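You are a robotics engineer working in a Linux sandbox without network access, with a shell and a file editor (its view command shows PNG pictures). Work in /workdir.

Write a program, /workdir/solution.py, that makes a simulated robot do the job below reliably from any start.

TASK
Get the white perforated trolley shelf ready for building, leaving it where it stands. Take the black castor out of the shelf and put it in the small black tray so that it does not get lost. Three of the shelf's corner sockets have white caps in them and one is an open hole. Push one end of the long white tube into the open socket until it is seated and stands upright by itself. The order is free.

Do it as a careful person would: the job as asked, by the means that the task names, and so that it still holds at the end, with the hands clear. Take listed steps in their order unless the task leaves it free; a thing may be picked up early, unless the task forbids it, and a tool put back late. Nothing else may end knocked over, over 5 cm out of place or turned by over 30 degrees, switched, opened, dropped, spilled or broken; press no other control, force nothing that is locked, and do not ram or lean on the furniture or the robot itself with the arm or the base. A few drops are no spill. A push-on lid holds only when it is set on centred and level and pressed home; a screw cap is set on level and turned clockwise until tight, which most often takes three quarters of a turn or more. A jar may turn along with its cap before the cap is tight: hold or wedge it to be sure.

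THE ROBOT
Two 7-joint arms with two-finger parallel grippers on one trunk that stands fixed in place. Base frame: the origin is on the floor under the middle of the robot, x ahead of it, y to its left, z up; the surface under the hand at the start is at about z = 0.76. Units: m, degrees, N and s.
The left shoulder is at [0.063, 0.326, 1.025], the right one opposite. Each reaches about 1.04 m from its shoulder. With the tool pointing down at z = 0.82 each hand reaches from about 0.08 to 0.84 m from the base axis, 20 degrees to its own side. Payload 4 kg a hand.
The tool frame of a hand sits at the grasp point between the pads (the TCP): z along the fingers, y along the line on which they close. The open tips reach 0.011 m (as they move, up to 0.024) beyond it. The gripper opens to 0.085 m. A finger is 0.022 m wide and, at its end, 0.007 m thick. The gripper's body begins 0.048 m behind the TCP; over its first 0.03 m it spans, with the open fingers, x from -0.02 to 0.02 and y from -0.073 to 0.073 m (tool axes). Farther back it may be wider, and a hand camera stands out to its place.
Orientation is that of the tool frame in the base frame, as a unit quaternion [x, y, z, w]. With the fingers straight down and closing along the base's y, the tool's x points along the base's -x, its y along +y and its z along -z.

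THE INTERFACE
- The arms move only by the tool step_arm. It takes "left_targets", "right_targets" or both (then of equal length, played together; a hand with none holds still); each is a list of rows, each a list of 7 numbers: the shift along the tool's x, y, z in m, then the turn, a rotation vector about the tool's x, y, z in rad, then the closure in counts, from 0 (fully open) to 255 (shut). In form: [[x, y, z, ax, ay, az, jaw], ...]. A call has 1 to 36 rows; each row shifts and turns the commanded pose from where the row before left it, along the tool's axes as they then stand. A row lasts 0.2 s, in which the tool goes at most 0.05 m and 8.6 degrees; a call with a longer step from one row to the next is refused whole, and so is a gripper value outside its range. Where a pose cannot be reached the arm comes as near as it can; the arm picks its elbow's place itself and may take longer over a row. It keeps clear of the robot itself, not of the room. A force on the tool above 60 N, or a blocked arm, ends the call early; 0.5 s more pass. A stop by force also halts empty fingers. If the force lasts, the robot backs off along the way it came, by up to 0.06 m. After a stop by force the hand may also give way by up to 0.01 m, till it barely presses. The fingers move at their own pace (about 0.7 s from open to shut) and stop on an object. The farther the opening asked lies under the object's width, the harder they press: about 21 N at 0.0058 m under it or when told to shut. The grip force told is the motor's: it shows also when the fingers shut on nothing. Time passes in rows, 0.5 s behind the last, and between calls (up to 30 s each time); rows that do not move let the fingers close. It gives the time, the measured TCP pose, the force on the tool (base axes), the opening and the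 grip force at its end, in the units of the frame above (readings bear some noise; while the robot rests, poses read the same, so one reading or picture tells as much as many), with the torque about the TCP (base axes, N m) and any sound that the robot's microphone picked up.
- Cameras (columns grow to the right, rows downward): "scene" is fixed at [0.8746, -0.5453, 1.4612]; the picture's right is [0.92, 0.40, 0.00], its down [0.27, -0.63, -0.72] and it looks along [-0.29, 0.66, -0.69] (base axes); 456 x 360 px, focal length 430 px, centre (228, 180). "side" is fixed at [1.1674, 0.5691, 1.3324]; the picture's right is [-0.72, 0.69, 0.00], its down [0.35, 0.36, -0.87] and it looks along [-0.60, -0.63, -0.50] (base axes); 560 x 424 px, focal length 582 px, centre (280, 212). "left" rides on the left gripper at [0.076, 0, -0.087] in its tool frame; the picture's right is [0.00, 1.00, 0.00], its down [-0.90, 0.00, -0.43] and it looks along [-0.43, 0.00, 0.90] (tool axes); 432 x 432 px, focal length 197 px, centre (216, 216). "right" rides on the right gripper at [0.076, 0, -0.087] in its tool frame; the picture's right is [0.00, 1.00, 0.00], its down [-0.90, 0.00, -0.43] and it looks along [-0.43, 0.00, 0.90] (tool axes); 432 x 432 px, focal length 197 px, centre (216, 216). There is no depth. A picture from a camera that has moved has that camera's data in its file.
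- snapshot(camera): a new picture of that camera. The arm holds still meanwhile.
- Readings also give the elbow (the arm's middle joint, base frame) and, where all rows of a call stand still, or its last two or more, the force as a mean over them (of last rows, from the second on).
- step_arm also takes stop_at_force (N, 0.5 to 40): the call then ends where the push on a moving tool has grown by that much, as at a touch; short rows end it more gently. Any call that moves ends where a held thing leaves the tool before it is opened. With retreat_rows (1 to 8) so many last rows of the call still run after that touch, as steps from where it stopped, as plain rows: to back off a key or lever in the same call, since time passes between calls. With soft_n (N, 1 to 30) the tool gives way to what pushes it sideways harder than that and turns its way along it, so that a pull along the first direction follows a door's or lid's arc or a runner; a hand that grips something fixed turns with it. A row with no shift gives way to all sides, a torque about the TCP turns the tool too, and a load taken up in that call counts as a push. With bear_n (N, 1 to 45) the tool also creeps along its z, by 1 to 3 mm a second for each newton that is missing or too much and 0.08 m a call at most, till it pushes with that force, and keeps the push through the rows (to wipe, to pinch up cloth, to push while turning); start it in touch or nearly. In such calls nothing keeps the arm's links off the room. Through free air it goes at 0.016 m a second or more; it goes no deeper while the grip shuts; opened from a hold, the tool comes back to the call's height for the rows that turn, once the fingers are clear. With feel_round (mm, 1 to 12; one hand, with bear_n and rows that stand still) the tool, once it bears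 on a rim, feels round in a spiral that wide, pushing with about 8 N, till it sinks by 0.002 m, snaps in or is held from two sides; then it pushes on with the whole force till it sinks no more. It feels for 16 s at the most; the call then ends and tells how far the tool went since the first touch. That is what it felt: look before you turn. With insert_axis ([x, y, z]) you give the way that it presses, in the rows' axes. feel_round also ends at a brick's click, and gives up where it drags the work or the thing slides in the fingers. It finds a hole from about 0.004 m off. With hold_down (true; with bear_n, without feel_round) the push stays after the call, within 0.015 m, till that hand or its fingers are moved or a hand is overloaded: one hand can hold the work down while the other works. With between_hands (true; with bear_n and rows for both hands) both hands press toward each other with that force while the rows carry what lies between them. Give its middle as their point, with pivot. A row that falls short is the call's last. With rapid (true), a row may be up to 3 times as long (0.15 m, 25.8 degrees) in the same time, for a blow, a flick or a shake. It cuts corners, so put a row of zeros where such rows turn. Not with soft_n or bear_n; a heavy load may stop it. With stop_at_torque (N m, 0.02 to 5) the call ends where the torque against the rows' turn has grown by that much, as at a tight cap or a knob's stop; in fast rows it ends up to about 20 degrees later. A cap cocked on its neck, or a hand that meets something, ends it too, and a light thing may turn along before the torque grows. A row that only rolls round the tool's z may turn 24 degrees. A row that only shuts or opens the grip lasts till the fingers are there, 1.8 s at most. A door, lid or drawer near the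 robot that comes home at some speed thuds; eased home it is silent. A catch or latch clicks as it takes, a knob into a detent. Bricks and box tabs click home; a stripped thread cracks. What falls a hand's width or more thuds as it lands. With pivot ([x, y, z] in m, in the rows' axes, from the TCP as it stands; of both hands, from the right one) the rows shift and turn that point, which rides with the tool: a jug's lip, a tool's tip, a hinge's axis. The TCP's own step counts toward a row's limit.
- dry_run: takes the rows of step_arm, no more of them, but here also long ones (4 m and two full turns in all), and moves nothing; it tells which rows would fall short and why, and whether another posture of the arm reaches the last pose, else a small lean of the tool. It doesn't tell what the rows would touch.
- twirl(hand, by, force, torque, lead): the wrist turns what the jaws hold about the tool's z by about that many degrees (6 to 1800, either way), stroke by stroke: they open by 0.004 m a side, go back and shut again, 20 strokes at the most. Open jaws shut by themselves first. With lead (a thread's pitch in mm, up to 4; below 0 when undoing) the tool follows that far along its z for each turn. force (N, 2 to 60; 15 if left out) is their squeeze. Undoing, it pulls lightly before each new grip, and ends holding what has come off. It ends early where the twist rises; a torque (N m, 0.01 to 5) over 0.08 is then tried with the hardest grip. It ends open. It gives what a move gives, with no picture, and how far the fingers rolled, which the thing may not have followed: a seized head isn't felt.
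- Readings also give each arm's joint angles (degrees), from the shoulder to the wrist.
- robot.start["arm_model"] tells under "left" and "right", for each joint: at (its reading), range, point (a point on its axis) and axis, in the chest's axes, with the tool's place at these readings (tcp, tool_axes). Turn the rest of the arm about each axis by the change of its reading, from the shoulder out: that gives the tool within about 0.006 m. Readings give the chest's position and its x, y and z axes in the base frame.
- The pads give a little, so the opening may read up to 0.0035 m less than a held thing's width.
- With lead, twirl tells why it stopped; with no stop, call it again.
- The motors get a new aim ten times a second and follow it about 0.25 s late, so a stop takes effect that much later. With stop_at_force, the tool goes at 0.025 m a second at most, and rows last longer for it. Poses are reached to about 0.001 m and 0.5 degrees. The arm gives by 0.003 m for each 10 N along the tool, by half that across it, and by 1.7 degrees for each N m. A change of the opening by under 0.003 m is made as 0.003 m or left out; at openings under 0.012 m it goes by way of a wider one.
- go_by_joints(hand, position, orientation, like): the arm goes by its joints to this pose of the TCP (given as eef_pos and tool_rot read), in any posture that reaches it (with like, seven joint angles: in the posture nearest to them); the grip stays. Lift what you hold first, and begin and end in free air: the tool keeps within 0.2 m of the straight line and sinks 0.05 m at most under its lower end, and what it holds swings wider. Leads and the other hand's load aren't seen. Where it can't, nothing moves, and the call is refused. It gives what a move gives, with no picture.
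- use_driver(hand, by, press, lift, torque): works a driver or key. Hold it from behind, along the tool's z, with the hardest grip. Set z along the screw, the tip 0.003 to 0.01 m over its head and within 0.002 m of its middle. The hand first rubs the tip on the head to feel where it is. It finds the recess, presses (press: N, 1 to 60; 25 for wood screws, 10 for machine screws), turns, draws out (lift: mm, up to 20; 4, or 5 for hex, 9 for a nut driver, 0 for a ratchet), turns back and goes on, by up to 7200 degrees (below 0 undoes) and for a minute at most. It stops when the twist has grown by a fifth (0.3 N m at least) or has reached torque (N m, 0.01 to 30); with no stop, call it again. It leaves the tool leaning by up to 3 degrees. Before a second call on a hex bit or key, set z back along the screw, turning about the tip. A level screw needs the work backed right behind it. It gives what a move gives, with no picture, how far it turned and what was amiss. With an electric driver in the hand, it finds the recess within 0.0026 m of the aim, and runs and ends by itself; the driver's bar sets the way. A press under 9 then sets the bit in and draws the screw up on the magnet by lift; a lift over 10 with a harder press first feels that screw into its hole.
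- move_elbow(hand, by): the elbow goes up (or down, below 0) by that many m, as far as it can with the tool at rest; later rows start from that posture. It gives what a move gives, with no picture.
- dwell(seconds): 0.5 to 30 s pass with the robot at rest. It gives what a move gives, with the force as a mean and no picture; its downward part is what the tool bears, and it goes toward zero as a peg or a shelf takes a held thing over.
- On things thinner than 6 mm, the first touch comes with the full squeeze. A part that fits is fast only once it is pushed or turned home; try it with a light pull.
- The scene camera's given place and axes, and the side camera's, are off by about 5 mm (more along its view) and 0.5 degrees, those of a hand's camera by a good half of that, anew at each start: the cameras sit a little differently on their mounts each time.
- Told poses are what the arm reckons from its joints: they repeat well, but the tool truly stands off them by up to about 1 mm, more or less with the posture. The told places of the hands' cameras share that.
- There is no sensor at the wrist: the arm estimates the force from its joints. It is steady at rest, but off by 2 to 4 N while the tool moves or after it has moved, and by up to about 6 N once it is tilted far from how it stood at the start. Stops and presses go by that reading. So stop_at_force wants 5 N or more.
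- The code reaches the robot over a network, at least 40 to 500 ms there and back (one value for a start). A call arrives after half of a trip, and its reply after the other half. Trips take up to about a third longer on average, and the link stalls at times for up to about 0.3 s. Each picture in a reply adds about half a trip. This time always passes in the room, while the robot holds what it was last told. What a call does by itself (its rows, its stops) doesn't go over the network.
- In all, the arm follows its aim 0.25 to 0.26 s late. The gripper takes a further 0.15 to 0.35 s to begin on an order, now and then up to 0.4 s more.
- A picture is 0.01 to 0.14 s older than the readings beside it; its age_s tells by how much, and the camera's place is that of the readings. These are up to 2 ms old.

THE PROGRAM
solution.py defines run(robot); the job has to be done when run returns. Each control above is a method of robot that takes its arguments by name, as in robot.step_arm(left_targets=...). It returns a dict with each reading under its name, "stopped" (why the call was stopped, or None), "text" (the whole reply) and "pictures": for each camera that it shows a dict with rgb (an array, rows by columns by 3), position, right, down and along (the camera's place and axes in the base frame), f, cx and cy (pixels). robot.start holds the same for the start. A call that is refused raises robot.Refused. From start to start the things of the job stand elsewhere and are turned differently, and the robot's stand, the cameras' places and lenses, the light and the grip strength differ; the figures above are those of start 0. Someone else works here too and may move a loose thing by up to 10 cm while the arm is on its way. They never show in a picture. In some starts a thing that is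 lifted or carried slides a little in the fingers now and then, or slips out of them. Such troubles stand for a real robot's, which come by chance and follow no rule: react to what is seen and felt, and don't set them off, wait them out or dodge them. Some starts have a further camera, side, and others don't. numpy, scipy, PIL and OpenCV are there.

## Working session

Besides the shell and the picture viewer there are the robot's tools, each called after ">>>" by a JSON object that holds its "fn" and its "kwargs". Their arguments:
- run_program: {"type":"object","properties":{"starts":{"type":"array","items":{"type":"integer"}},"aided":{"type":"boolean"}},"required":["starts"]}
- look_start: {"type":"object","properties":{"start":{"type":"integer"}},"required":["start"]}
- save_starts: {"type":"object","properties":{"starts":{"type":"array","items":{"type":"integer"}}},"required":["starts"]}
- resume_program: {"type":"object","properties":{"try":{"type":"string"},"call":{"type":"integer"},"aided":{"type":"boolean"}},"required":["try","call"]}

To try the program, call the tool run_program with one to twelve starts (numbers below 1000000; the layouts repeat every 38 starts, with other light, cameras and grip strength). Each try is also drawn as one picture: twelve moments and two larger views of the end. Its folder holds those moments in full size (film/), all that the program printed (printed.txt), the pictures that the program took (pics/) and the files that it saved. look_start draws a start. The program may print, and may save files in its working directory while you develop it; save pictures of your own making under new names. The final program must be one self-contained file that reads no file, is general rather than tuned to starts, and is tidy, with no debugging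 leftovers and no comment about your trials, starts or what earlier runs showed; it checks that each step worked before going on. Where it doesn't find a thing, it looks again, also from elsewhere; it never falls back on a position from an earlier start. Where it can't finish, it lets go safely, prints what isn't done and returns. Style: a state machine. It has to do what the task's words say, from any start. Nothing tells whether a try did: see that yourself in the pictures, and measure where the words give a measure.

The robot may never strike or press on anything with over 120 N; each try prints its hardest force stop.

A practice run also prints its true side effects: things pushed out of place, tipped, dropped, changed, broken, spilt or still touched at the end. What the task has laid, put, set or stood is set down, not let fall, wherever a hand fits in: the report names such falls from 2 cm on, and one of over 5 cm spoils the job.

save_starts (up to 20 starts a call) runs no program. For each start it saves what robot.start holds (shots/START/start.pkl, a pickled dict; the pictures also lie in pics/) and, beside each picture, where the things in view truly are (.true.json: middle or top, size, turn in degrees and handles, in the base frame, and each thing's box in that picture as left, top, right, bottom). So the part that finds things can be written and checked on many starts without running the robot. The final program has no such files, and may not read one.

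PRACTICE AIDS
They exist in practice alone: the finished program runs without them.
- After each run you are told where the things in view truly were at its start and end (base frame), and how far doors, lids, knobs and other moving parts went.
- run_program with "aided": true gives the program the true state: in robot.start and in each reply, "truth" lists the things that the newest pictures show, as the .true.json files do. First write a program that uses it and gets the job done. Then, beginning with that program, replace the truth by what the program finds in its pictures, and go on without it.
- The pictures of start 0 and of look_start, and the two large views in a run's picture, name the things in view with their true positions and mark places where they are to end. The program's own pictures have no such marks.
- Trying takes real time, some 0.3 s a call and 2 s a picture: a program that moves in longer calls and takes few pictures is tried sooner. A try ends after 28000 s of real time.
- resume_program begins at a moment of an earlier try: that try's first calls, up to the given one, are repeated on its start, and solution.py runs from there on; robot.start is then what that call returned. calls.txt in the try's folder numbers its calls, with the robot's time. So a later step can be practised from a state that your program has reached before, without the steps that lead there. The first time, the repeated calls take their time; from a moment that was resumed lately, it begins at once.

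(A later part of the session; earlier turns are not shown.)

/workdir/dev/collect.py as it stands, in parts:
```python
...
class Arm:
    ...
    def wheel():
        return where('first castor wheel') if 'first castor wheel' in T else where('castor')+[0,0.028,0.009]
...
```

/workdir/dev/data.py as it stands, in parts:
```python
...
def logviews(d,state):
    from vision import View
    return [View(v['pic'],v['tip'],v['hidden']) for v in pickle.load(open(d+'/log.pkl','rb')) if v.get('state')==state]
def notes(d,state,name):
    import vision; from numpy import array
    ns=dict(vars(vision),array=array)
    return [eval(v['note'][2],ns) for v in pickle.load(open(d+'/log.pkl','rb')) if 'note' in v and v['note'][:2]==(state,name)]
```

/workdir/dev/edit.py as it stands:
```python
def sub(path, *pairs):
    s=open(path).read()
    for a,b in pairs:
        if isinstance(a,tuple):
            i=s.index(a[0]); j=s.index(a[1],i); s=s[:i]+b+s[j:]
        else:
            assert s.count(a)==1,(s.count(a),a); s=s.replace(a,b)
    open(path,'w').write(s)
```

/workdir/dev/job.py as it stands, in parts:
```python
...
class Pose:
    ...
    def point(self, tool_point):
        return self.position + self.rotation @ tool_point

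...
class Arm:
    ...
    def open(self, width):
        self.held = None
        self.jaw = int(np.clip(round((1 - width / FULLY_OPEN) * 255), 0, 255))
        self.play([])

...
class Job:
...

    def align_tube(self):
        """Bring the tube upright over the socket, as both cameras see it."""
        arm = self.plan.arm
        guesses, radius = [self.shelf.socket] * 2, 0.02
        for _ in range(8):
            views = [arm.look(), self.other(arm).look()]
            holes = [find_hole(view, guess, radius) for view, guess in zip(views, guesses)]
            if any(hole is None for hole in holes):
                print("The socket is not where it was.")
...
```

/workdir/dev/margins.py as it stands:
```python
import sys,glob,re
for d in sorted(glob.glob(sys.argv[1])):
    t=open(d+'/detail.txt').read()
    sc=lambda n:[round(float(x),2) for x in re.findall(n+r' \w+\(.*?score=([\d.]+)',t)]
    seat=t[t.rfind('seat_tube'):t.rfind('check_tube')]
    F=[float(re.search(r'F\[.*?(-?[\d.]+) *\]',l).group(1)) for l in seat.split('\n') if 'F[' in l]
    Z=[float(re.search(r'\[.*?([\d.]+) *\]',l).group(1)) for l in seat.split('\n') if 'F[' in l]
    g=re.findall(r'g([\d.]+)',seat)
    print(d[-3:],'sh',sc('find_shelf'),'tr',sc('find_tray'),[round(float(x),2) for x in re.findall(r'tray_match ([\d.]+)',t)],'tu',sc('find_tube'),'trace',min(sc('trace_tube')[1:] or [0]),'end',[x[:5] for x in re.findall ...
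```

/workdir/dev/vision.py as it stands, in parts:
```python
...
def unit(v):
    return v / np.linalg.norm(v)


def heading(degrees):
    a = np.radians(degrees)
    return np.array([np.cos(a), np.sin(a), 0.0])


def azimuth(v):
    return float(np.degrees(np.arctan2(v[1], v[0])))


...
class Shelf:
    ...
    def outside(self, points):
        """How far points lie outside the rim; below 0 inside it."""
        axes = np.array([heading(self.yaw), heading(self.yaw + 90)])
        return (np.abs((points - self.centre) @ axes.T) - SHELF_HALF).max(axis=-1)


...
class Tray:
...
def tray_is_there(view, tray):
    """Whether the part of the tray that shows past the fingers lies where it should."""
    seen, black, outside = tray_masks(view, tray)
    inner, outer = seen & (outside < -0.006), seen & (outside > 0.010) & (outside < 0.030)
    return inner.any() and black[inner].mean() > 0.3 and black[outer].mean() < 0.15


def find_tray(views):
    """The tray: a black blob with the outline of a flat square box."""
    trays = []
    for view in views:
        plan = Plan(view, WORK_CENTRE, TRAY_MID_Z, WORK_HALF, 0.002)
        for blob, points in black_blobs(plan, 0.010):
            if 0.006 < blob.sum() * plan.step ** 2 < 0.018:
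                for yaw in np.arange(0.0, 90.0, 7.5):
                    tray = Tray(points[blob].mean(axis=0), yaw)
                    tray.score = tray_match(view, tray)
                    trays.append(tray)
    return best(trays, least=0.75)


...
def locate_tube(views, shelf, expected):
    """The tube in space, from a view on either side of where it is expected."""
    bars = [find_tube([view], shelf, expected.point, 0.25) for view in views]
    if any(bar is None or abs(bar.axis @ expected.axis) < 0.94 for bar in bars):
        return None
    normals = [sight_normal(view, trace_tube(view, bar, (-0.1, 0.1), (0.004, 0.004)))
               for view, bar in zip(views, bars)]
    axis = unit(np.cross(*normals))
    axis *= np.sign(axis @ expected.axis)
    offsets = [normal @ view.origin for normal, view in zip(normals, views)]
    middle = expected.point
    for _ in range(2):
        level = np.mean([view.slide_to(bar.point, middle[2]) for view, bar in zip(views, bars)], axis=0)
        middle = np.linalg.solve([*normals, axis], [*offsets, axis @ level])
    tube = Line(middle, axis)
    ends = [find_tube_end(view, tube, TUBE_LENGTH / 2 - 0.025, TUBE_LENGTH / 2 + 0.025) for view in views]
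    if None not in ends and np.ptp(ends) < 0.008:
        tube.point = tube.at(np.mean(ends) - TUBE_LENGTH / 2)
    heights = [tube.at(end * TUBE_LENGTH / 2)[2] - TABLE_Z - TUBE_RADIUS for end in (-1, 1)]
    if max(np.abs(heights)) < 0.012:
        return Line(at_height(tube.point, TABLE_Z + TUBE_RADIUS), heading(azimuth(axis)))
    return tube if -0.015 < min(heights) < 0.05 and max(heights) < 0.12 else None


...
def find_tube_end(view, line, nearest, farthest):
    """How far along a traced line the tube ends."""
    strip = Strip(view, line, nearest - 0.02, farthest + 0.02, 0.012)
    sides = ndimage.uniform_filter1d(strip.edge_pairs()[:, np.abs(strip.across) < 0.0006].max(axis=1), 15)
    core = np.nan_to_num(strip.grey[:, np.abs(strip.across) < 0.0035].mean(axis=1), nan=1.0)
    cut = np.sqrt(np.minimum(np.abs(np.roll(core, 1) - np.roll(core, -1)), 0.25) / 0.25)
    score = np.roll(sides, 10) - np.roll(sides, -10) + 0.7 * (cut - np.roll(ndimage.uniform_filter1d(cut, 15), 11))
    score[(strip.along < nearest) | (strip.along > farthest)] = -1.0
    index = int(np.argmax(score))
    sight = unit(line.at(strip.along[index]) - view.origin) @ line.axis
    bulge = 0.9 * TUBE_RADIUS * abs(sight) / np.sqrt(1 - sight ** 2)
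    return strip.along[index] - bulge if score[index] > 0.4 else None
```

>>> {"fn": "run_program", "kwargs": {"starts": [112,113,114,115,116,117,118,119,120,121,122,123]}}

```text
start 112: the program ran to its end; ended at 183 s after 76 calls; force stops 0; side effects: none; picture: runs/012_start112/film.png
truly, at the start (base frame, m): castor middle [0.72, -0.104, 0.77], turned -90.0 degrees; make-up tray middle [0.948, 0.088, 0.772], turned 109.0 degrees; plastic tube middle [0.72, 0.17, 0.766], turned 89.0 degrees; single tray near right corner socket top [0.641, 0.07, 0.778], turned -90.0 degrees; end cap middle [0.641, -0.21, 0.786], turned -90.0 degrees; first castor swivel middle [0.72, -0.082, 0.777], turned to 0.0 degrees (shut 0.0, open 360.0); first castor wheel middle [0.72, -0.076, 0.779], turned to -94.9 degrees (shut 0.0, open 360.0); shelf tray middle [0.72, -0.07, 0.777], turned -90.0 degrees
truly, at the end (base frame, m): castor middle [0.931, 0.087, 0.773], turned 165.0 degrees; make-up tray middle [0.948, 0.088, 0.772], turned 109.0 degrees; plastic tube middle [0.641, 0.07, 0.901], turned -44.0 degrees; single tray near right corner socket top [0.641, 0.07, 0.778], turned -90.0 degrees; end cap middle [0.64, -0.211, 0.786], turned -83.0 degrees; shelf tray middle [0.72, -0.07, 0.777], turned -90.0 degrees; end cap middle [0.8, 0.07, 0.786], turned -83.0 degrees; end cap middle [0.8, -0.211, 0.786], turned -97.0 degrees
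truly, parts that move: first castor swivel turns from 0 (shut) to 360 (open) degrees: 0 at the start, -0.7 to 0 on the way, -0.3 at the end; first castor wheel turns from 0 (shut) to 360 (open) degrees: -94.9 at the start, -252.2 to -94.9 on the way, -245.2 at the end
The castor is in the tray.
The tube stands in the socket.

start 113: the program ran to its end; ended at 183 s after 79 calls; force stops 0; side effects: none; picture: runs/012_start113/film.png
truly, at the start (base frame, m): castor middle [0.67, -0.154, 0.77], turned -90.0 degrees; make-up tray middle [0.847, -0.061, 0.772], turned -105.0 degrees; plastic tube middle [0.67, 0.12, 0.766], turned 89.0 degrees; single tray near right corner socket top [0.591, 0.02, 0.778], turned -90.0 degrees; end cap middle [0.591, -0.26, 0.786], turned -90.0 degrees; first castor wheel middle [0.67, -0.126, 0.779], turned to -94.9 degrees (shut 0.0, open 360.0); first castor swivel middle [0.67, -0.132, 0.777], turned to 0.0 degrees (shut 0.0, open 360.0); shelf tray middle [0.67, -0.12, 0.777], turned -90.0 degrees; end cap middle [0.749, -0.26, 0.786], turned -90.0 degrees; end cap middle [0.749, 0.02, 0.786], turned -90.0 degrees
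truly, at the end (base frame, m): castor middle [0.866, -0.055, 0.773], turned 17.0 degrees; make-up tray middle [0.847, -0.061, 0.772], turned -105.0 degrees; plastic tube middle [0.59, 0.02, 0.901], turned -51.0 degrees; single tray near right corner socket top [0.59, 0.02, 0.778], turned -90.0 degrees; shelf tray middle [0.67, -0.12, 0.777], turned -90.0 degrees; end cap middle [0.59, -0.26, 0.786], turned -83.0 degrees; end cap middle [0.749, 0.02, 0.786], turned -83.0 degrees; end cap middle [0.75, -0.26, 0.786], turned -97.0 degrees; first castor wheel middle [0.839, -0.064, 0.78], turned to -243.1 degrees (shut 0.0, open 360.0); first castor swivel middle [0.845, -0.062, 0.779], turned to -0.9 degrees (shut 0.0, open 360.0)
truly, parts that move: first castor wheel turns from 0 (shut) to 360 (open) degrees: -94.9 at the start, -244.2 to -93.4 on the way, -243.1 at the end; first castor swivel turns from 0 (shut) to 360 (open) degrees: 0 at the start, -1.1 to 0 on the way, -0.9 at the end
The castor is in the tray.
The tube stands in the socket.

start 114: the program ran to its end; ended at 185 s after 79 calls; force stops 0; side effects: none; picture: runs/012_start114/film.png
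truly, at the start (base frame, m): castor middle [0.67, -0.104, 0.77], turned -90.0 degrees; make-up tray middle [0.888, -0.084, 0.772], turned -1.0 degrees; plastic tube middle [0.67, 0.17, 0.766], turned 89.0 degrees; single tray near right corner socket top [0.591, 0.07, 0.778], turned -90.0 degrees; end cap middle [0.591, -0.21, 0.786], turned -90.0 degrees; first castor wheel middle [0.67, -0.076, 0.779], turned to -94.9 degrees (shut 0.0, open 360.0); first castor swivel middle [0.67, -0.082, 0.777], turned to 0.0 degrees (shut 0.0, open 360.0); shelf tray middle [0.67, -0.07, 0.777], turned -90.0 degrees; end cap middle [0.749, -0.21, 0.786], turned -90.0 degrees
truly, at the end (base frame, m): castor middle [0.91, -0.081, 0.773], turned 16.0 degrees; make-up tray middle [0.888, -0.084, 0.772], turned -1.0 degrees; plastic tube middle [0.591, 0.07, 0.901], turned -46.0 degrees; single tray near right corner socket top [0.591, 0.07, 0.778], turned -90.0 degrees; end cap middle [0.59, -0.21, 0.786], turned -83.0 degrees; end cap middle [0.751, 0.07, 0.786], turned -83.0 degrees; shelf tray middle [0.671, -0.07, 0.777], turned -90.0 degrees; end cap middle [0.75, -0.211, 0.786], turned -97.0 degrees
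truly, parts that move: first castor wheel turns from 0 (shut) to 360 (open) degrees: -94.9 at the start, -245.9 to -94.3 on the way, -245.9 at the end; first castor swivel turns from 0 (shut) to 360 (open) degrees: 0 at the start, -0.3 to 0 on the way, -0.3 at the end
The castor is in the tray.
The tube stands in the socket.

start 115: the program ran to its end; ended at 153 s after 84 calls; force stops 0; side effects: none; picture: runs/012_start115/film.png
truly, at the start (base frame, m): castor middle [0.67, -0.204, 0.77], turned -90.0 degrees; make-up tray middle [0.884, -0.186, 0.772], turned -48.0 degrees; plastic tube middle [0.67, 0.07, 0.766], turned 89.0 degrees; single tray near right corner socket top [0.59, -0.03, 0.778], turned -90.0 degrees; end cap middle [0.591, -0.31, 0.786], turned -90.0 degrees; first castor swivel middle [0.67, -0.182, 0.777], turned to 0.0 degrees (shut 0.0, open 360.0); first castor wheel middle [0.67, -0.176, 0.779], turned to -94.9 degrees (shut 0.0, open 360.0); shelf tray middle [0.67, -0.17, 0.777], turned -90.0 degrees; end cap middle [0.749, -0.31, 0.786], turned -90.0 degrees; end cap middle [0.749, -0.03, 0.786], turned -90.0 degrees
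truly, at the end (base frame, m): castor middle [0.908, -0.181, 0.773], turned 8.0 degrees; make-up tray middle [0.884, -0.186, 0.772], turned -48.0 degrees; plastic tube middle [0.59, -0.03, 0.901], turned -55.0 degrees; single tray near right corner socket top [0.59, -0.03, 0.778], turned -90.0 degrees; shelf tray middle [0.67, -0.17, 0.777], turned -90.0 degrees; end cap middle [0.59, -0.31, 0.786], turned -83.0 degrees; end cap middle [0.749, -0.03, 0.786], turned -83.0 degrees; end cap middle [0.749, -0.31, 0.786], turned -97.0 degrees; first castor wheel middle [0.88, -0.186, 0.78], turned to -242.6 degrees (shut 0.0, open 360.0); first castor swivel middle [0.887, -0.185, 0.779], turned to -1.0 degrees (shut 0.0, open 360.0)
truly, parts that move: first castor swivel turns from 0 (shut) to 360 (open) degrees: 0 at the start, -1.1 to 0 on the way, -1 at the end; first castor wheel turns from 0 (shut) to 360 (open) degrees: -94.9 at the start, -247.6 to -93.2 on the way, -242.6 at the end
The castor is in the tray.
The tube stands in the socket.

start 116: the program ran to its end; ended at 176 s after 71 calls; force stops 0; side effects: none; picture: runs/012_start116/film.png
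truly, at the start (base frame, m): castor middle [0.72, -0.104, 0.77], turned -90.0 degrees; make-up tray middle [0.922, 0.182, 0.772], turned -80.0 degrees; plastic tube middle [0.72, 0.17, 0.766], turned 89.0 degrees; single tray near right corner socket top [0.641, 0.07, 0.778], turned -90.0 degrees; end cap middle [0.641, -0.21, 0.786], turned -90.0 degrees; first castor swivel middle [0.72, -0.082, 0.777], turned to 0.0 degrees (shut 0.0, open 360.0); first castor wheel middle [0.72, -0.076, 0.779], turned to -94.9 degrees (shut 0.0, open 360.0); shelf tray middle [0.72, -0.07, 0.777], turned -90.0 degrees; end cap middle [0.799, -0.21, 0.786], turned -90.0 degrees
truly, at the end (base frame, m): castor middle [0.907, 0.184, 0.773], turned 172.0 degrees; make-up tray middle [0.922, 0.182, 0.772], turned -80.0 degrees; plastic tube middle [0.641, 0.07, 0.901], turned -44.0 degrees; single tray near right corner socket top [0.641, 0.07, 0.778], turned -90.0 degrees; end cap middle [0.64, -0.21, 0.786], turned -83.0 degrees; shelf tray middle [0.72, -0.07, 0.777], turned -90.0 degrees; end cap middle [0.8, 0.071, 0.786], turned -83.0 degrees; end cap middle [0.799, -0.21, 0.786], turned -97.0 degrees
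truly, parts that move: first castor swivel turns from 0 (shut) to 360 (open) degrees: 0 at the start, 0 to 1.2 on the way, 1.2 at the end; first castor wheel turns from 0 (shut) to 360 (open) degrees: -94.9 at the start, -246.4 to -94.6 on the way, -245 at the end
The castor is in the tray.
The tube stands in the socket.

start 117: the program ran to its end; ended at 160 s after 77 calls; force stops 0; side effects: none; picture: runs/012_start117/film.png
truly, at the start (base frame, m): castor middle [0.67, -0.104, 0.77], turned -90.0 degrees; make-up tray middle [0.861, -0.007, 0.772], turned 104.0 degrees; plastic tube middle [0.67, 0.17, 0.766], turned 89.0 degrees; single tray near right corner socket top [0.591, 0.07, 0.778], turned -90.0 degrees; end cap middle [0.591, -0.21, 0.786], turned -90.0 degrees; first castor swivel middle [0.67, -0.082, 0.777], turned to 0.0 degrees (shut 0.0, open 360.0); first castor wheel middle [0.67, -0.076, 0.779], turned to -94.9 degrees (shut 0.0, open 360.0); shelf tray middle [0.67, -0.07, 0.777], turned -90.0 degrees; end cap middle [0.749, 0.07, 0.786], turned -90.0 degrees; end cap middle [0.749, -0.21, 0.786], turned -90.0 degrees
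truly, at the end (base frame, m): castor middle [0.848, -0.001, 0.773], turned 160.0 degrees; make-up tray middle [0.861, -0.007, 0.772], turned 104.0 degrees; plastic tube middle [0.591, 0.069, 0.901], turned -46.0 degrees; single tray near right corner socket top [0.591, 0.069, 0.778], turned -90.0 degrees; end cap middle [0.591, -0.211, 0.786], turned -83.0 degrees; end cap middle [0.75, 0.069, 0.786], turned -83.0 degrees; shelf tray middle [0.67, -0.071, 0.777], turned -90.0 degrees; end cap middle [0.75, -0.211, 0.786], turned -97.0 degrees; first castor swivel middle [0.868, -0.009, 0.779], turned to 1.6 degrees (shut 0.0, open 360.0); first castor wheel middle [0.874, -0.012, 0.78], turned to -244.8 degrees (shut 0.0, open 360.0)
truly, parts that move: first castor swivel turns from 0 (shut) to 360 (open) degrees: 0 at the start, 0 to 1.6 on the way, 1.6 at the end; first castor wheel turns from 0 (shut) to 360 (open) degrees: -94.9 at the start, -248.3 to -93.9 on the way, -244.8 at the end
The castor is in the tray.
The tube stands in the socket.

start 118: the program ran to its end; ended at 155 s after 77 calls; force stops 0; side effects: none; picture: runs/012_start118/film.png
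truly, at the start (base frame, m): castor middle [0.72, -0.104, 0.77], turned -90.0 degrees; make-up tray middle [0.883, -0.097, 0.772], turned -68.0 degrees; plastic tube middle [0.72, 0.17, 0.766], turned 89.0 degrees; single tray near right corner socket top [0.641, 0.07, 0.778], turned -90.0 degrees; end cap middle [0.641, -0.21, 0.786], turned -90.0 degrees; first castor swivel middle [0.72, -0.082, 0.777], turned to 0.0 degrees (shut 0.0, open 360.0); first castor wheel middle [0.72, -0.076, 0.779], turned to -94.9 degrees (shut 0.0, open 360.0); shelf tray middle [0.72, -0.07, 0.777], turned -90.0 degrees; end cap middle [0.799, -0.21, 0.786], turned -90.0 degrees; end cap middle [0.799, 0.07, 0.786], turned -90.0 degrees
truly, at the end (base frame, m): castor middle [0.908, -0.093, 0.773], turned 15.0 degrees; make-up tray middle [0.883, -0.097, 0.772], turned -68.0 degrees; plastic tube middle [0.641, 0.07, 0.901], turned -44.0 degrees; single tray near right corner socket top [0.641, 0.07, 0.778], turned -90.0 degrees; end cap middle [0.64, -0.21, 0.786], turned -96.0 degrees; shelf tray middle [0.72, -0.07, 0.777], turned -90.0 degrees; end cap middle [0.8, 0.07, 0.786], turned -96.0 degrees; end cap middle [0.799, -0.21, 0.786], turned -97.0 degrees; first castor wheel middle [0.881, -0.1, 0.78], turned to -244.7 degrees (shut 0.0, open 360.0); first castor swivel middle [0.887, -0.099, 0.779], turned to 0.2 degrees (shut 0.0, open 360.0)
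truly, parts that move: first castor swivel turns from 0 (shut) to 360 (open) degrees: 0 at the start, 0 to 0.2 on the way, 0.2 at the end; first castor wheel turns from 0 (shut) to 360 (open) degrees: -94.9 at the start, -247 to -94.6 on the way, -244.7 at the end
The castor is in the tray.
The tube stands in the socket.

start 119: the program ran to its end; ended at 182 s after 91 calls; force stops 0; side effects: none; picture: runs/012_start119/film.png
truly, at the start (base frame, m): castor middle [0.72, -0.204, 0.77], turned -90.0 degrees; make-up tray middle [0.947, -0.176, 0.772], turned 170.0 degrees; plastic tube middle [0.72, 0.07, 0.766], turned 89.0 degrees; single tray near right corner socket top [0.64, -0.03, 0.778], turned -90.0 degrees; end cap middle [0.641, -0.31, 0.786], turned -90.0 degrees; first castor swivel middle [0.72, -0.182, 0.777], turned to 0.0 degrees (shut 0.0, open 360.0); first castor wheel middle [0.72, -0.176, 0.779], turned to -94.9 degrees (shut 0.0, open 360.0); end cap middle [0.799, -0.31, 0.786], turned -90.0 degrees; shelf tray middle [0.72, -0.17, 0.777], turned -90.0 degrees
truly, at the end (base frame, m): castor middle [0.974, -0.175, 0.773], turned 0.0 degrees; make-up tray middle [0.95, -0.176, 0.772], turned 170.0 degrees; plastic tube middle [0.64, -0.029, 0.901], turned -52.0 degrees; single tray near right corner socket top [0.64, -0.029, 0.778], turned -90.0 degrees; end cap middle [0.64, -0.309, 0.786], turned -83.0 degrees; shelf tray middle [0.72, -0.169, 0.777], turned -90.0 degrees; end cap middle [0.799, -0.029, 0.786], turned -83.0 degrees; end cap middle [0.8, -0.309, 0.786], turned -96.0 degrees
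truly, parts that move: first castor swivel turns from 0 (shut) to 360 (open) degrees: 0 at the start, -5.1 to 0 on the way, -5.1 at the end; first castor wheel turns from 0 (shut) to 360 (open) degrees: -94.9 at the start, -249 to -94.5 on the way, -245.8 at the end
The castor is in the tray.
The tube stands in the socket.

start 120: the program ran to its end; ended at 158 s after 73 calls; force stops 0; side effects: none; picture: runs/012_start120/film.png
truly, at the start (base frame, m): castor middle [0.72, -0.104, 0.77], turned -90.0 degrees; make-up tray middle [0.915, -0.033, 0.772], turned -45.0 degrees; plastic tube middle [0.72, 0.17, 0.766], turned 89.0 degrees; single tray near right corner socket top [0.641, 0.07, 0.778], turned -90.0 degrees; end cap middle [0.641, -0.21, 0.786], turned -90.0 degrees; first castor swivel middle [0.72, -0.082, 0.777], turned to 0.0 degrees (shut 0.0, open 360.0); first castor wheel middle [0.72, -0.076, 0.779], turned to -94.9 degrees (shut 0.0, open 360.0)
truly, at the end (base frame, m): castor middle [0.942, -0.028, 0.773], turned 18.0 degrees; make-up tray middle [0.915, -0.033, 0.772], turned -45.0 degrees; plastic tube middle [0.642, 0.07, 0.901], turned -45.0 degrees; single tray near right corner socket top [0.642, 0.07, 0.778], turned -90.0 degrees; end cap middle [0.641, -0.211, 0.786], turned -83.0 degrees; shelf tray middle [0.721, -0.071, 0.777], turned -90.0 degrees; end cap middle [0.801, 0.069, 0.786], turned -83.0 degrees; end cap middle [0.8, -0.211, 0.786], turned -97.0 degrees; first castor wheel middle [0.915, -0.037, 0.78], turned to -244.6 degrees (shut 0.0, open 360.0); first castor swivel middle [0.921, -0.035, 0.779], turned to -0.1 degrees (shut 0.0, open 360.0)
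truly, parts that move: first castor swivel turns from 0 (shut) to 360 (open) degrees: 0 at the start, -0.3 to 0 on the way, -0.1 at the end; first castor wheel turns from 0 (shut) to 360 (open) degrees: -94.9 at the start, -246.4 to -94.6 on the way, -244.6 at the end
The castor is in the tray.
The tube stands in the socket.

start 121: the program ran to its end; ended at 159 s after 77 calls; force stops 0; side effects: none; picture: runs/012_start121/film.png
truly, at the start (base frame, m): castor middle [0.67, -0.154, 0.77], turned -90.0 degrees; make-up tray middle [0.889, -0.053, 0.772], turned 72.0 degrees; plastic tube middle [0.67, 0.12, 0.766], turned 89.0 degrees; single tray near right corner socket top [0.591, 0.02, 0.778], turned -90.0 degrees; end cap middle [0.591, -0.26, 0.786], turned -90.0 degrees; first castor wheel middle [0.67, -0.126, 0.779], turned to -94.9 degrees (shut 0.0, open 360.0); first castor swivel middle [0.67, -0.132, 0.777], turned to 0.0 degrees (shut 0.0, open 360.0); shelf tray middle [0.67, -0.12, 0.777], turned -90.0 degrees; end cap middle [0.749, -0.26, 0.786], turned -90.0 degrees; end cap middle [0.749, 0.02, 0.786], turned -90.0 degrees
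truly, at the end (base frame, m): castor middle [0.913, -0.049, 0.773], turned 17.0 degrees; make-up tray middle [0.889, -0.053, 0.772], turned 72.0 degrees; plastic tube middle [0.591, 0.02, 0.901], turned -50.0 degrees; single tray near right corner socket top [0.591, 0.02, 0.778], turned -90.0 degrees; shelf tray middle [0.67, -0.12, 0.777], turned -90.0 degrees; end cap middle [0.59, -0.26, 0.786], turned -83.0 degrees; end cap middle [0.75, 0.02, 0.786], turned -83.0 degrees; end cap middle [0.75, -0.26, 0.786], turned -97.0 degrees; first castor wheel middle [0.886, -0.058, 0.78], turned to -245.8 degrees (shut 0.0, open 360.0); first castor swivel middle [0.892, -0.056, 0.779], turned to -0.5 degrees (shut 0.0, open 360.0)
truly, parts that move: first castor wheel turns from 0 (shut) to 360 (open) degrees: -94.9 at the start, -249.6 to -94.9 on the way, -245.8 at the end; first castor swivel turns from 0 (shut) to 360 (open) degrees: 0 at the start, -0.5 to 0 on the way, -0.5 at the end
The castor is in the tray.
The tube stands in the socket.

start 122: the program ran to its end; ended at 172 s after 84 calls; force stops 0; side effects: none; picture: runs/012_start122/film.png
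truly, at the start (base frame, m): castor middle [0.67, -0.204, 0.77], turned -90.0 degrees; make-up tray middle [0.881, -0.078, 0.772], turned 72.0 degrees; plastic tube middle [0.67, 0.07, 0.766], turned 89.0 degrees; single tray near right corner socket top [0.59, -0.03, 0.778], turned -90.0 degrees; end cap middle [0.591, -0.31, 0.786], turned -90.0 degrees; first castor wheel middle [0.67, -0.176, 0.779], turned to -94.9 degrees (shut 0.0, open 360.0); first castor swivel middle [0.67, -0.182, 0.777], turned to 0.0 degrees (shut 0.0, open 360.0); shelf tray middle [0.67, -0.17, 0.777], turned -90.0 degrees; end cap middle [0.749, -0.03, 0.786], turned -90.0 degrees; end cap middle [0.749, -0.31, 0.786], turned -90.0 degrees
truly, at the end (base frame, m): castor middle [0.904, -0.072, 0.773], turned 23.0 degrees; make-up tray middle [0.881, -0.078, 0.772], turned 72.0 degrees; plastic tube middle [0.59, -0.03, 0.901], turned -55.0 degrees; single tray near right corner socket top [0.59, -0.03, 0.778], turned -90.0 degrees; shelf tray middle [0.669, -0.17, 0.777], turned -90.0 degrees; end cap middle [0.59, -0.31, 0.786], turned -96.0 degrees; end cap middle [0.749, -0.03, 0.786], turned -96.0 degrees; end cap middle [0.749, -0.31, 0.786], turned -96.0 degrees; first castor wheel middle [0.877, -0.081, 0.78], turned to -245.7 degrees (shut 0.0, open 360.0); first castor swivel middle [0.883, -0.079, 0.779], turned to 2.6 degrees (shut 0.0, open 360.0)
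truly, parts that move: first castor wheel turns from 0 (shut) to 360 (open) degrees: -94.9 at the start, -248.9 to -93.9 on the way, -245.7 at the end; first castor swivel turns from 0 (shut) to 360 (open) degrees: 0 at the start, 0 to 3.3 on the way, 2.6 at the end
The castor is in the tray.
The tube stands in the socket.

start 123: the program ran to its end; ended at 170 s after 74 calls; force stops 0; side effects: none; picture: runs/012_start123/film.png
truly, at the start (base frame, m): castor middle [0.67, -0.154, 0.77], turned -90.0 degrees; make-up tray middle [0.864, -0.062, 0.772], turned 135.0 degrees; plastic tube middle [0.67, 0.12, 0.766], turned 89.0 degrees; single tray near right corner socket top [0.591, 0.02, 0.778], turned -90.0 degrees; end cap middle [0.591, -0.26, 0.786], turned -90.0 degrees; first castor wheel middle [0.67, -0.126, 0.779], turned to -94.9 degrees (shut 0.0, open 360.0); first castor swivel middle [0.67, -0.132, 0.777], turned to 0.0 degrees (shut 0.0, open 360.0); shelf tray middle [0.67, -0.12, 0.777], turned -90.0 degrees; end cap middle [0.749, 0.02, 0.786], turned -90.0 degrees; end cap middle [0.749, -0.26, 0.786], turned -90.0 degrees
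truly, at the end (base frame, m): castor middle [0.888, -0.057, 0.773], turned 14.0 degrees; make-up tray middle [0.864, -0.062, 0.772], turned 135.0 degrees; plastic tube middle [0.589, 0.02, 0.901], turned -49.0 degrees; single tray near right corner socket top [0.589, 0.02, 0.778], turned -90.0 degrees; shelf tray middle [0.669, -0.12, 0.777], turned -90.0 degrees; end cap middle [0.59, -0.26, 0.786], turned -96.0 degrees; end cap middle [0.749, 0.021, 0.786], turned -83.0 degrees; end cap middle [0.749, -0.26, 0.786], turned -96.0 degrees; first castor wheel middle [0.861, -0.066, 0.78], turned to -250.0 degrees (shut 0.0, open 360.0); first castor swivel middle [0.867, -0.064, 0.779], turned to -1.7 degrees (shut 0.0, open 360.0)
truly, parts that move: first castor wheel turns from 0 (shut) to 360 (open) degrees: -94.9 at the start, -250 to -94.9 on the way, -250 at the end; first castor swivel turns from 0 (shut) to 360 (open) degrees: 0 at the start, -1.7 to 0 on the way, -1.7 at the end
The castor is in the tray.
The tube stands in the socket.
```

```bash
cd /workdir; python - <<'E'
import sys; sys.path.insert(0,'dev')
from edit import sub
sub('dev/vision.py',(('    inner, outer = seen &','\n\ndef find_tray'),'''    inner = seen & (outside < -0.006)
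    labels, _ = ndimage.label(black)
    blob = np.isin(labels, labels[inner & black])
    return (blob & inner).sum() > 0.3 * inner.sum() and (outside[blob] > 0.012).mean() < 0.05
'''))
E
cat > dev/t8.py <<'E'
import sys; sys.path.insert(0,'dev')
from data import *; from vision import *
for d in sorted(glob.glob(sys.argv[1])):
    w=logviews(d,'lay_castor')[0]; t=notes(d,'carry_castor','find_tray')[0]
    ah=unit(w.axes[2]*[1,1,0])
    res=[''.join('T' if tray_is_there(w,Tray(t.centre+r*heading(a+azimuth(ah)),t.yaw)) else '.' for a in range(0,360,45)) for r in(0.006,0.03,0.05,0.08)]
    c=notes(d,'take_castor','find_castor')[0]
    true=np.array([round((c.wheel[0]-0.62)/0.05)*0.05+0.62,round((c.wheel[1]+0.076)/0.05)*0.05-0.076])
    tb=notes(d,'take_tube','locate_tube')
    print(d[-3:],res,'wheel err',np.round((c.wheel[:2]-true)*1000,1),'R' if "take_castor" in [l.split()[0] for l in open(d+'/detail.txt') if "'right'" in l] else 'L',tb and np.round((tb[0].point[:2]-true-[0,0.246])*1000,1))
E
python dev/t8.py 'runs/01[12]*';python dev/margins.py 'runs/012_*'
```

```text
100 ['TTTTTTTT', 'TT......', '.T......', '........'] wheel err [ 1.5 -4.2] R []
101 ['TTTTTTTT', 'TT......', '.T......', '........'] wheel err [ 0.5 -5.6] R []
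102 ['TTTTTTTT', 'T.......', 'T.......', '........'] wheel err [ 1.5 -8. ] R []
103 ['TTTTTTTT', 'T.......', 'T.......', '........'] wheel err [-4.6 -4.9] R []
104 ['TTTTTTTT', 'TT......', '.T......', '........'] wheel err [-0.9 -7.7] R []
105 ['TTTTTTTT', 'T.......', 'T.......', '........'] wheel err [2.6 2.2] R []
106 ['TTTTTTTT', 'T.......', 'T.......', '........'] wheel err [-1.3 -5.2] R []
107 ['TTTTTTTT', 'T......T', 'T.......', '........'] wheel err [ 1.4 -8.5] R []
108 ['TTTTTTTT', '........', '........', '........'] wheel err [-1.1 -2.2] L []
109 ['TTTTTTTT', '..T.....', '........', '........'] wheel err [-2.8 -2.7] L []
110 ['TTTTTTTT', '........', '........', '........'] wheel err [-2.  -3.9] L []
111 ['TTT.TTTT', '........', '........', '........'] wheel err [-5.  -3.9] L []
112 ['TTTTTTTT', '.......T', '........', '........'] wheel err [-2.1  0.2] L [ 3.8 -3.5]
113 ['TTTTTTTT', 'T......T', '.......T', '........'] wheel err [-1.9 -4.1] R [7.3 1.7]
114 ['TTTTTTTT', 'T......T', 'T.......', '........'] wheel err [-1.5 -4.5] R [7.3 0.1]
115 ['TTTTTTTT', 'TT......', '.T......', '........'] wheel err [-2.9 -8.2] R [ 9.2 -2.3]
116 ['TTTTTTTT', '........', '........', '........'] wheel err [ 0.  -3.3] L [8.3 0.8]
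117 ['TTTTTTTT', '.......T', '........', '........'] wheel err [ 3.2 -0.9] L [5.4 1.5]
118 ['TTTTTTTT', 'T.......', 'T.......', '........'] wheel err [ 0.3 -2.1] R [ 0.5 -2.4]
119 ['TTTTTTTT', 'T......T', 'T.......', '........'] wheel err [-0.4 -7.1] R [ 0.5 -0.9]
120 ['TTTTTTTT', 'TT......', '.T......', '........'] wheel err [ 0.4 -2.7] R [2.7 0.8]
121 ['TTTTTTTT', 'TT.....T', 'T.......', '........'] wheel err [ 0.  -5.5] R [18.5  1.2]
122 ['TTTTTTTT', 'T......T', 'T.......', '........'] wheel err [ 1.2 -2.7] R [ 5.  -2.4]
123 ['TTTTTTTT', 'TT......', '.T......', '........'] wheel err [-0.1 -3.8] R [ 5.6 -0.1]
112 sh [1.07, 1.09] tr [0.89, 0.88, 0.88] [] tu [0.9, 0.76, 0.83] trace 0.47 end ['0.121', '0.120', '0.085', '0.085', '0.084', '0.084'] g ['42.6'] F [0, 3, 6, 10, 16, 22, 27, 2] dz 6.5
113 sh [1.06, 1.08] tr [0.9, 0.9, 0.88] [] tu [0.93, 0.81, 0.85] trace 0.52 end ['0.110', '0.110', '0.084', '0.085', '0.088', '0.085', '0.087'] g ['24.3'] F [-3, -4, 2, 6, 12, 17, 18, 16, 2] dz 18.0
114 sh [1.13, 1.12] tr [0.92, 0.9, 0.9] [] tu [0.93, 0.79, 0.82] trace 0.58 end ['0.108', '0.107', '0.082', '0.084', '0.082', '0.082', '0.082'] g ['39.9'] F [0, 2, 6, 11, 15, 21, 26, 27, 4] dz 12.6
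115 sh [0.99, 1.04] tr [0.91, 0.88, 0.88] [] tu [0.93, 0.8, 0.84] trace 0.53 end ['0.107', '0.108', '0.081', '0.082', '0.082'] g ['32.6'] F [0, 3, 6, 11, 17, 20, 26, 2] dz 7.2
116 sh [1.0, 1.02] tr [0.91, 0.87, 0.88] [] tu [0.9, 0.83, 0.84] trace 0.46 end ['0.113', '0.114', '0.082', '0.082', '0.081'] g ['40.1'] F [0, 2, 6, 11, 17, 22, 28, 4] dz 6.8
117 sh [1.09, 1.07] tr [0.88, 0.84, 0.85] [] tu [0.91, 0.76, 0.83] trace 0.51 end ['0.109', '0.108', '0.082', '0.082', '0.082', '0.081'] g ['28.9'] F [2, 4, 7, 11, 17, 24, 25, 25, 23, 5] dz 19.3
118 sh [0.98, 1.02] tr [0.87, 0.89, 0.88] [] tu [0.91, 0.75, 0.81] trace 0.55 end ['0.116', '0.115', '0.083', '0.084', '0.085', '0.085', '0.085'] g ['30.2'] F [0, -1, 4, 9, 16, 21, 27, 5] dz 7.9
119 sh [1.15, 1.12] tr [0.92, 0.89, 0.9] [] tu [0.93, 0.79, 0.82] trace 0.46 end ['0.116', '0.116', '0.088', '0.093', '0.088', '0.089', '0.088'] g ['33.6'] F [3, 6, 10, 14, 18, 24, 29, 4] dz 5.6
120 sh [1.16, 1.08] tr [0.91, 0.88, 0.88] [] tu [0.92, 0.76, 0.82] trace 0.47 end ['0.118', '0.117', '0.085', '0.087', '0.087'] g ['40.8'] F [0, 4, 8, 12, 17, 22, 29, 6] dz 7.2
121 sh [0.86, 0.84] tr [0.8, 0.84, 0.82] [] tu [0.89, 0.78, 0.83] trace 0.4 end ['None', 'None', '0.071', '0.072', '0.073', '0.073'] g ['21.0'] F [0, 2, 6, 9, 16, 21, 22, 22, 22, 3] dz 19.8
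122 sh [1.06, 1.06] tr [0.9, 0.86, 0.86] [] tu [0.95, 0.77, 0.81] trace 0.48 end ['None', '0.120', '0.080', '0.081', '0.081'] g ['42.9'] F [0, 4, 7, 13, 18, 24, 29, 4] dz 6.3
123 sh [1.1, 1.09] tr [0.91, 0.88, 0.88] [] tu [0.92, 0.77, 0.84] trace 0.5 end ['0.116', '0.116', '0.085', '0.085', '0.085'] g ['23.2'] F [0, 4, 7, 11, 17, 23, 24, 22, 21, 4] dz 20.4
```

```bash
cd /workdir; cat > dev/t9.py <<'E'
import sys; sys.path.insert(0,'dev')
from data import *; from vision import *
import inspect, vision
src=inspect.getsource(find_tube_end).replace("return strip.along[index] - bulge if score[index] > 0.4 else None","return round(strip.along[index] - bulge,3), round(float(score[index]),2)")
ns=dict(vars(vision)); exec(src,ns); f=ns['find_tube_end']
for d in sorted(glob.glob('runs/01[12]*')):
    w=logviews(d,'take_tube')[-1]; l=notes(d,'take_tube','trace_tube')[-1]
    V=logviews(d,'align_tube'); L=notes(d,'align_tube','trace_tube'); e=f(w,l,0.05,0.135)
    print(d[-3:],'%.2f'%l.score,*e,'| none',f(w,l,0.035,e[0]-0.012)[1],f(w,l,e[0]+0.02,0.135)[1],'| stage',*f(V[0],L[0],0.06,0.115),'| none',f(V[0],L[0],0.04,e[0]-0.012)[1])
E
python dev/t9.py
```

```text
100 0.57 0.079 0.8 | none 0.2 0.1 | stage 0.079 0.91 | none 0.29
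101 0.51 0.087 1.06 | none 0.51 0.11 | stage 0.087 1.07 | none 0.3
102 0.59 0.086 0.81 | none 0.23 0.08 | stage 0.087 1.02 | none 0.23
103 0.64 0.086 0.87 | none 0.57 0.07 | stage 0.087 1.12 | none 0.16
104 0.53 0.084 1.04 | none 0.37 0.08 | stage 0.084 0.66 | none 0.42
105 0.50 0.083 1.17 | none 0.22 0.1 | stage 0.082 1.11 | none 0.2
106 0.53 0.088 0.96 | none 0.56 0.08 | stage 0.088 1.05 | none 0.26
107 0.50 0.077 1.0 | none 0.02 0.06 | stage 0.075 1.03 | none 0.29
108 0.52 0.085 0.94 | none 0.33 0.07 | stage 0.088 1.01 | none 0.12
109 0.57 0.077 0.95 | none 0.17 0.04 | stage 0.074 0.86 | none 0.12
110 0.56 0.085 1.03 | none 0.35 0.43 | stage 0.087 1.04 | none 0.23
111 0.52 0.071 0.99 | none 0.11 0.06 | stage 0.074 1.01 | none 0.07
112 0.50 0.086 0.62 | none 0.31 0.07 | stage 0.086 0.9 | none 0.28
113 0.72 0.085 1.15 | none 0.4 0.11 | stage 0.086 1.12 | none 0.18
114 0.59 0.083 1.05 | none 0.15 0.05 | stage 0.085 0.86 | none 0.19
115 0.63 0.081 1.1 | none 0.18 0.08 | stage 0.082 1.24 | none 0.21
116 0.47 0.083 0.57 | none 0.27 0.49 | stage 0.083 0.79 | none 0.27
117 0.55 0.083 1.12 | none 0.23 0.12 | stage 0.083 0.79 | none 0.36
118 0.58 0.084 1.15 | none 0.37 0.05 | stage 0.085 1.05 | none 0.26
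119 0.46 0.089 1.09 | none 0.42 0.06 | stage 0.093 0.99 | none 0.37
120 0.47 0.086 1.02 | none 0.49 0.09 | stage 0.088 0.92 | none 0.26
121 0.51 0.071 1.16 | none -0.15 0.08 | stage 0.073 0.88 | none 0.17
122 0.55 0.08 0.91 | none 0.25 0.1 | stage 0.081 1.09 | none 0.12
123 0.65 0.086 0.88 | none 0.35 0.05 | stage 0.086 1.14 | none 0.11
```

```bash
cd /workdir; ls dev runs | head -80; wc -l dev/vision.py dev/job.py; cat dev/build.py dev/debug.py dev/edit.py
```

```text
dev:
base.py
build.py
collect.py
data.py
debug.py
edit.py
g.png
grid.py
job.py
kin.py
m1.png
m2.png
m3.png
margins.py
mont.py
s1.py
s2.py
s3.py
summ.py
t1.py
t2.py
t3.py
t4.py
t5.py
t6.py
t7.py
t8.py
t9.py
vision.py
vtmp.py

runs:
003_start0
004_start0
005_start0
006_start0
007_start24
008_start24
008_start36
009_start39
009_start43
009_start45
009_start46
009_start51
009_start53
009_start54
009_start56
009_start58
009_start69
010_start43
011_start100
011_start101
011_start102
011_start103
011_start104
011_start105
011_start106
011_start107
011_start108
011_start109
011_start110
011_start111
012_start112
012_start113
012_start114
012_start115
012_start116
012_start117
012_start118
012_start119
012_start120
012_start121
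012_start122
012_start123
  479 dev/vision.py
  652 dev/job.py
 1131 total
import sys
parts=['vision','job']+sys.argv[1:]
open('/workdir/solution.py','w').write(''.join(open(f'/workdir/dev/{p}.py').read() for p in parts))


# ---- development logging only (appended by build.py -d)
import pickle, time
np.set_printoptions(precision=4, suppress=True, linewidth=170)
LOG = dict(views=[], state='', job=None)
def _wrap(name):
    f = globals()[name]
    def g(*a, **k):
        r = f(*a, **k)
        LOG['views'].append(dict(note=(LOG['state'], name, repr(r))))
        if name in ('find_shelf', 'find_tray', 'find_castor', 'find_tube'): open('detail.txt', 'a').write(f'   {name} {r}\n')
        else: open('detail.txt', 'a').write(f'     {name} {r}\n')
        return r
    globals()[name] = g
for _n in ('find_shelf', 'find_tray', 'find_castor', 'find_tube', 'find_hole', 'trace_tube', 'find_tube_end', 'tray_is_there', 'tray_is_filled', 'locate_tube'): _wrap(_n)
def _state(name):
    f = getattr(Job, name)
    def g(self):
        LOG['state'] = name; LOG['job'] = self
        p = self.plan
        open('detail.txt', 'a').write(f'{name} t={LOG.get("t")} ' + (str({k: (v.side if k == "arm" else v if k == "tube" else round(float(v), 1)) for k, v in vars(p).items()}) if p and name.startswith('take') else '') + '\n')
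        return f(self)
    setattr(Job, name, g)
for _s in State:
    if _s is not State.DONE: _state(_s.name.lower())
_read = Arm.read
def _rd(self, r):
    LOG['t'] = r.get('time_s')
    if r is not self.robot.start:
        open('detail.txt', 'a').write(f'       {self.side[0]} {np.array(r[self.side+"_eef_pos"])} F{np.round(r[self.side+"_wrist_force"],1)} w{r[self.side+"_grip_width"]} g{r[self.side+"_finger_force"]} {(r["stopped"] or "")[:150]} {r.get("sound") or r.get("sounds") or ""}\n')
    _read(self, r)
Arm.read = _rd
_vi = View.__init__
def _view(self, picture, fingertip, hidden=()):
    LOG['views'].append(dict(state=LOG['state'], pic=picture, tip=fingertip, hidden=hidden))
    _vi(self, picture, fingertip, hidden)
View.__init__ = _view
def run(robot):
    try: Job(robot).run()
    finally: pickle.dump(LOG['views'], open('log.pkl', 'wb'))
def sub(path, *pairs):
    s=open(path).read()
    for a,b in pairs:
        if isinstance(a,tuple):
            i=s.index(a[0]); j=s.index(a[1],i); s=s[:i]+b+s[j:]
        else:
            assert s.count(a)==1,(s.count(a),a); s=s.replace(a,b)
    open(path,'w').write(s)
```

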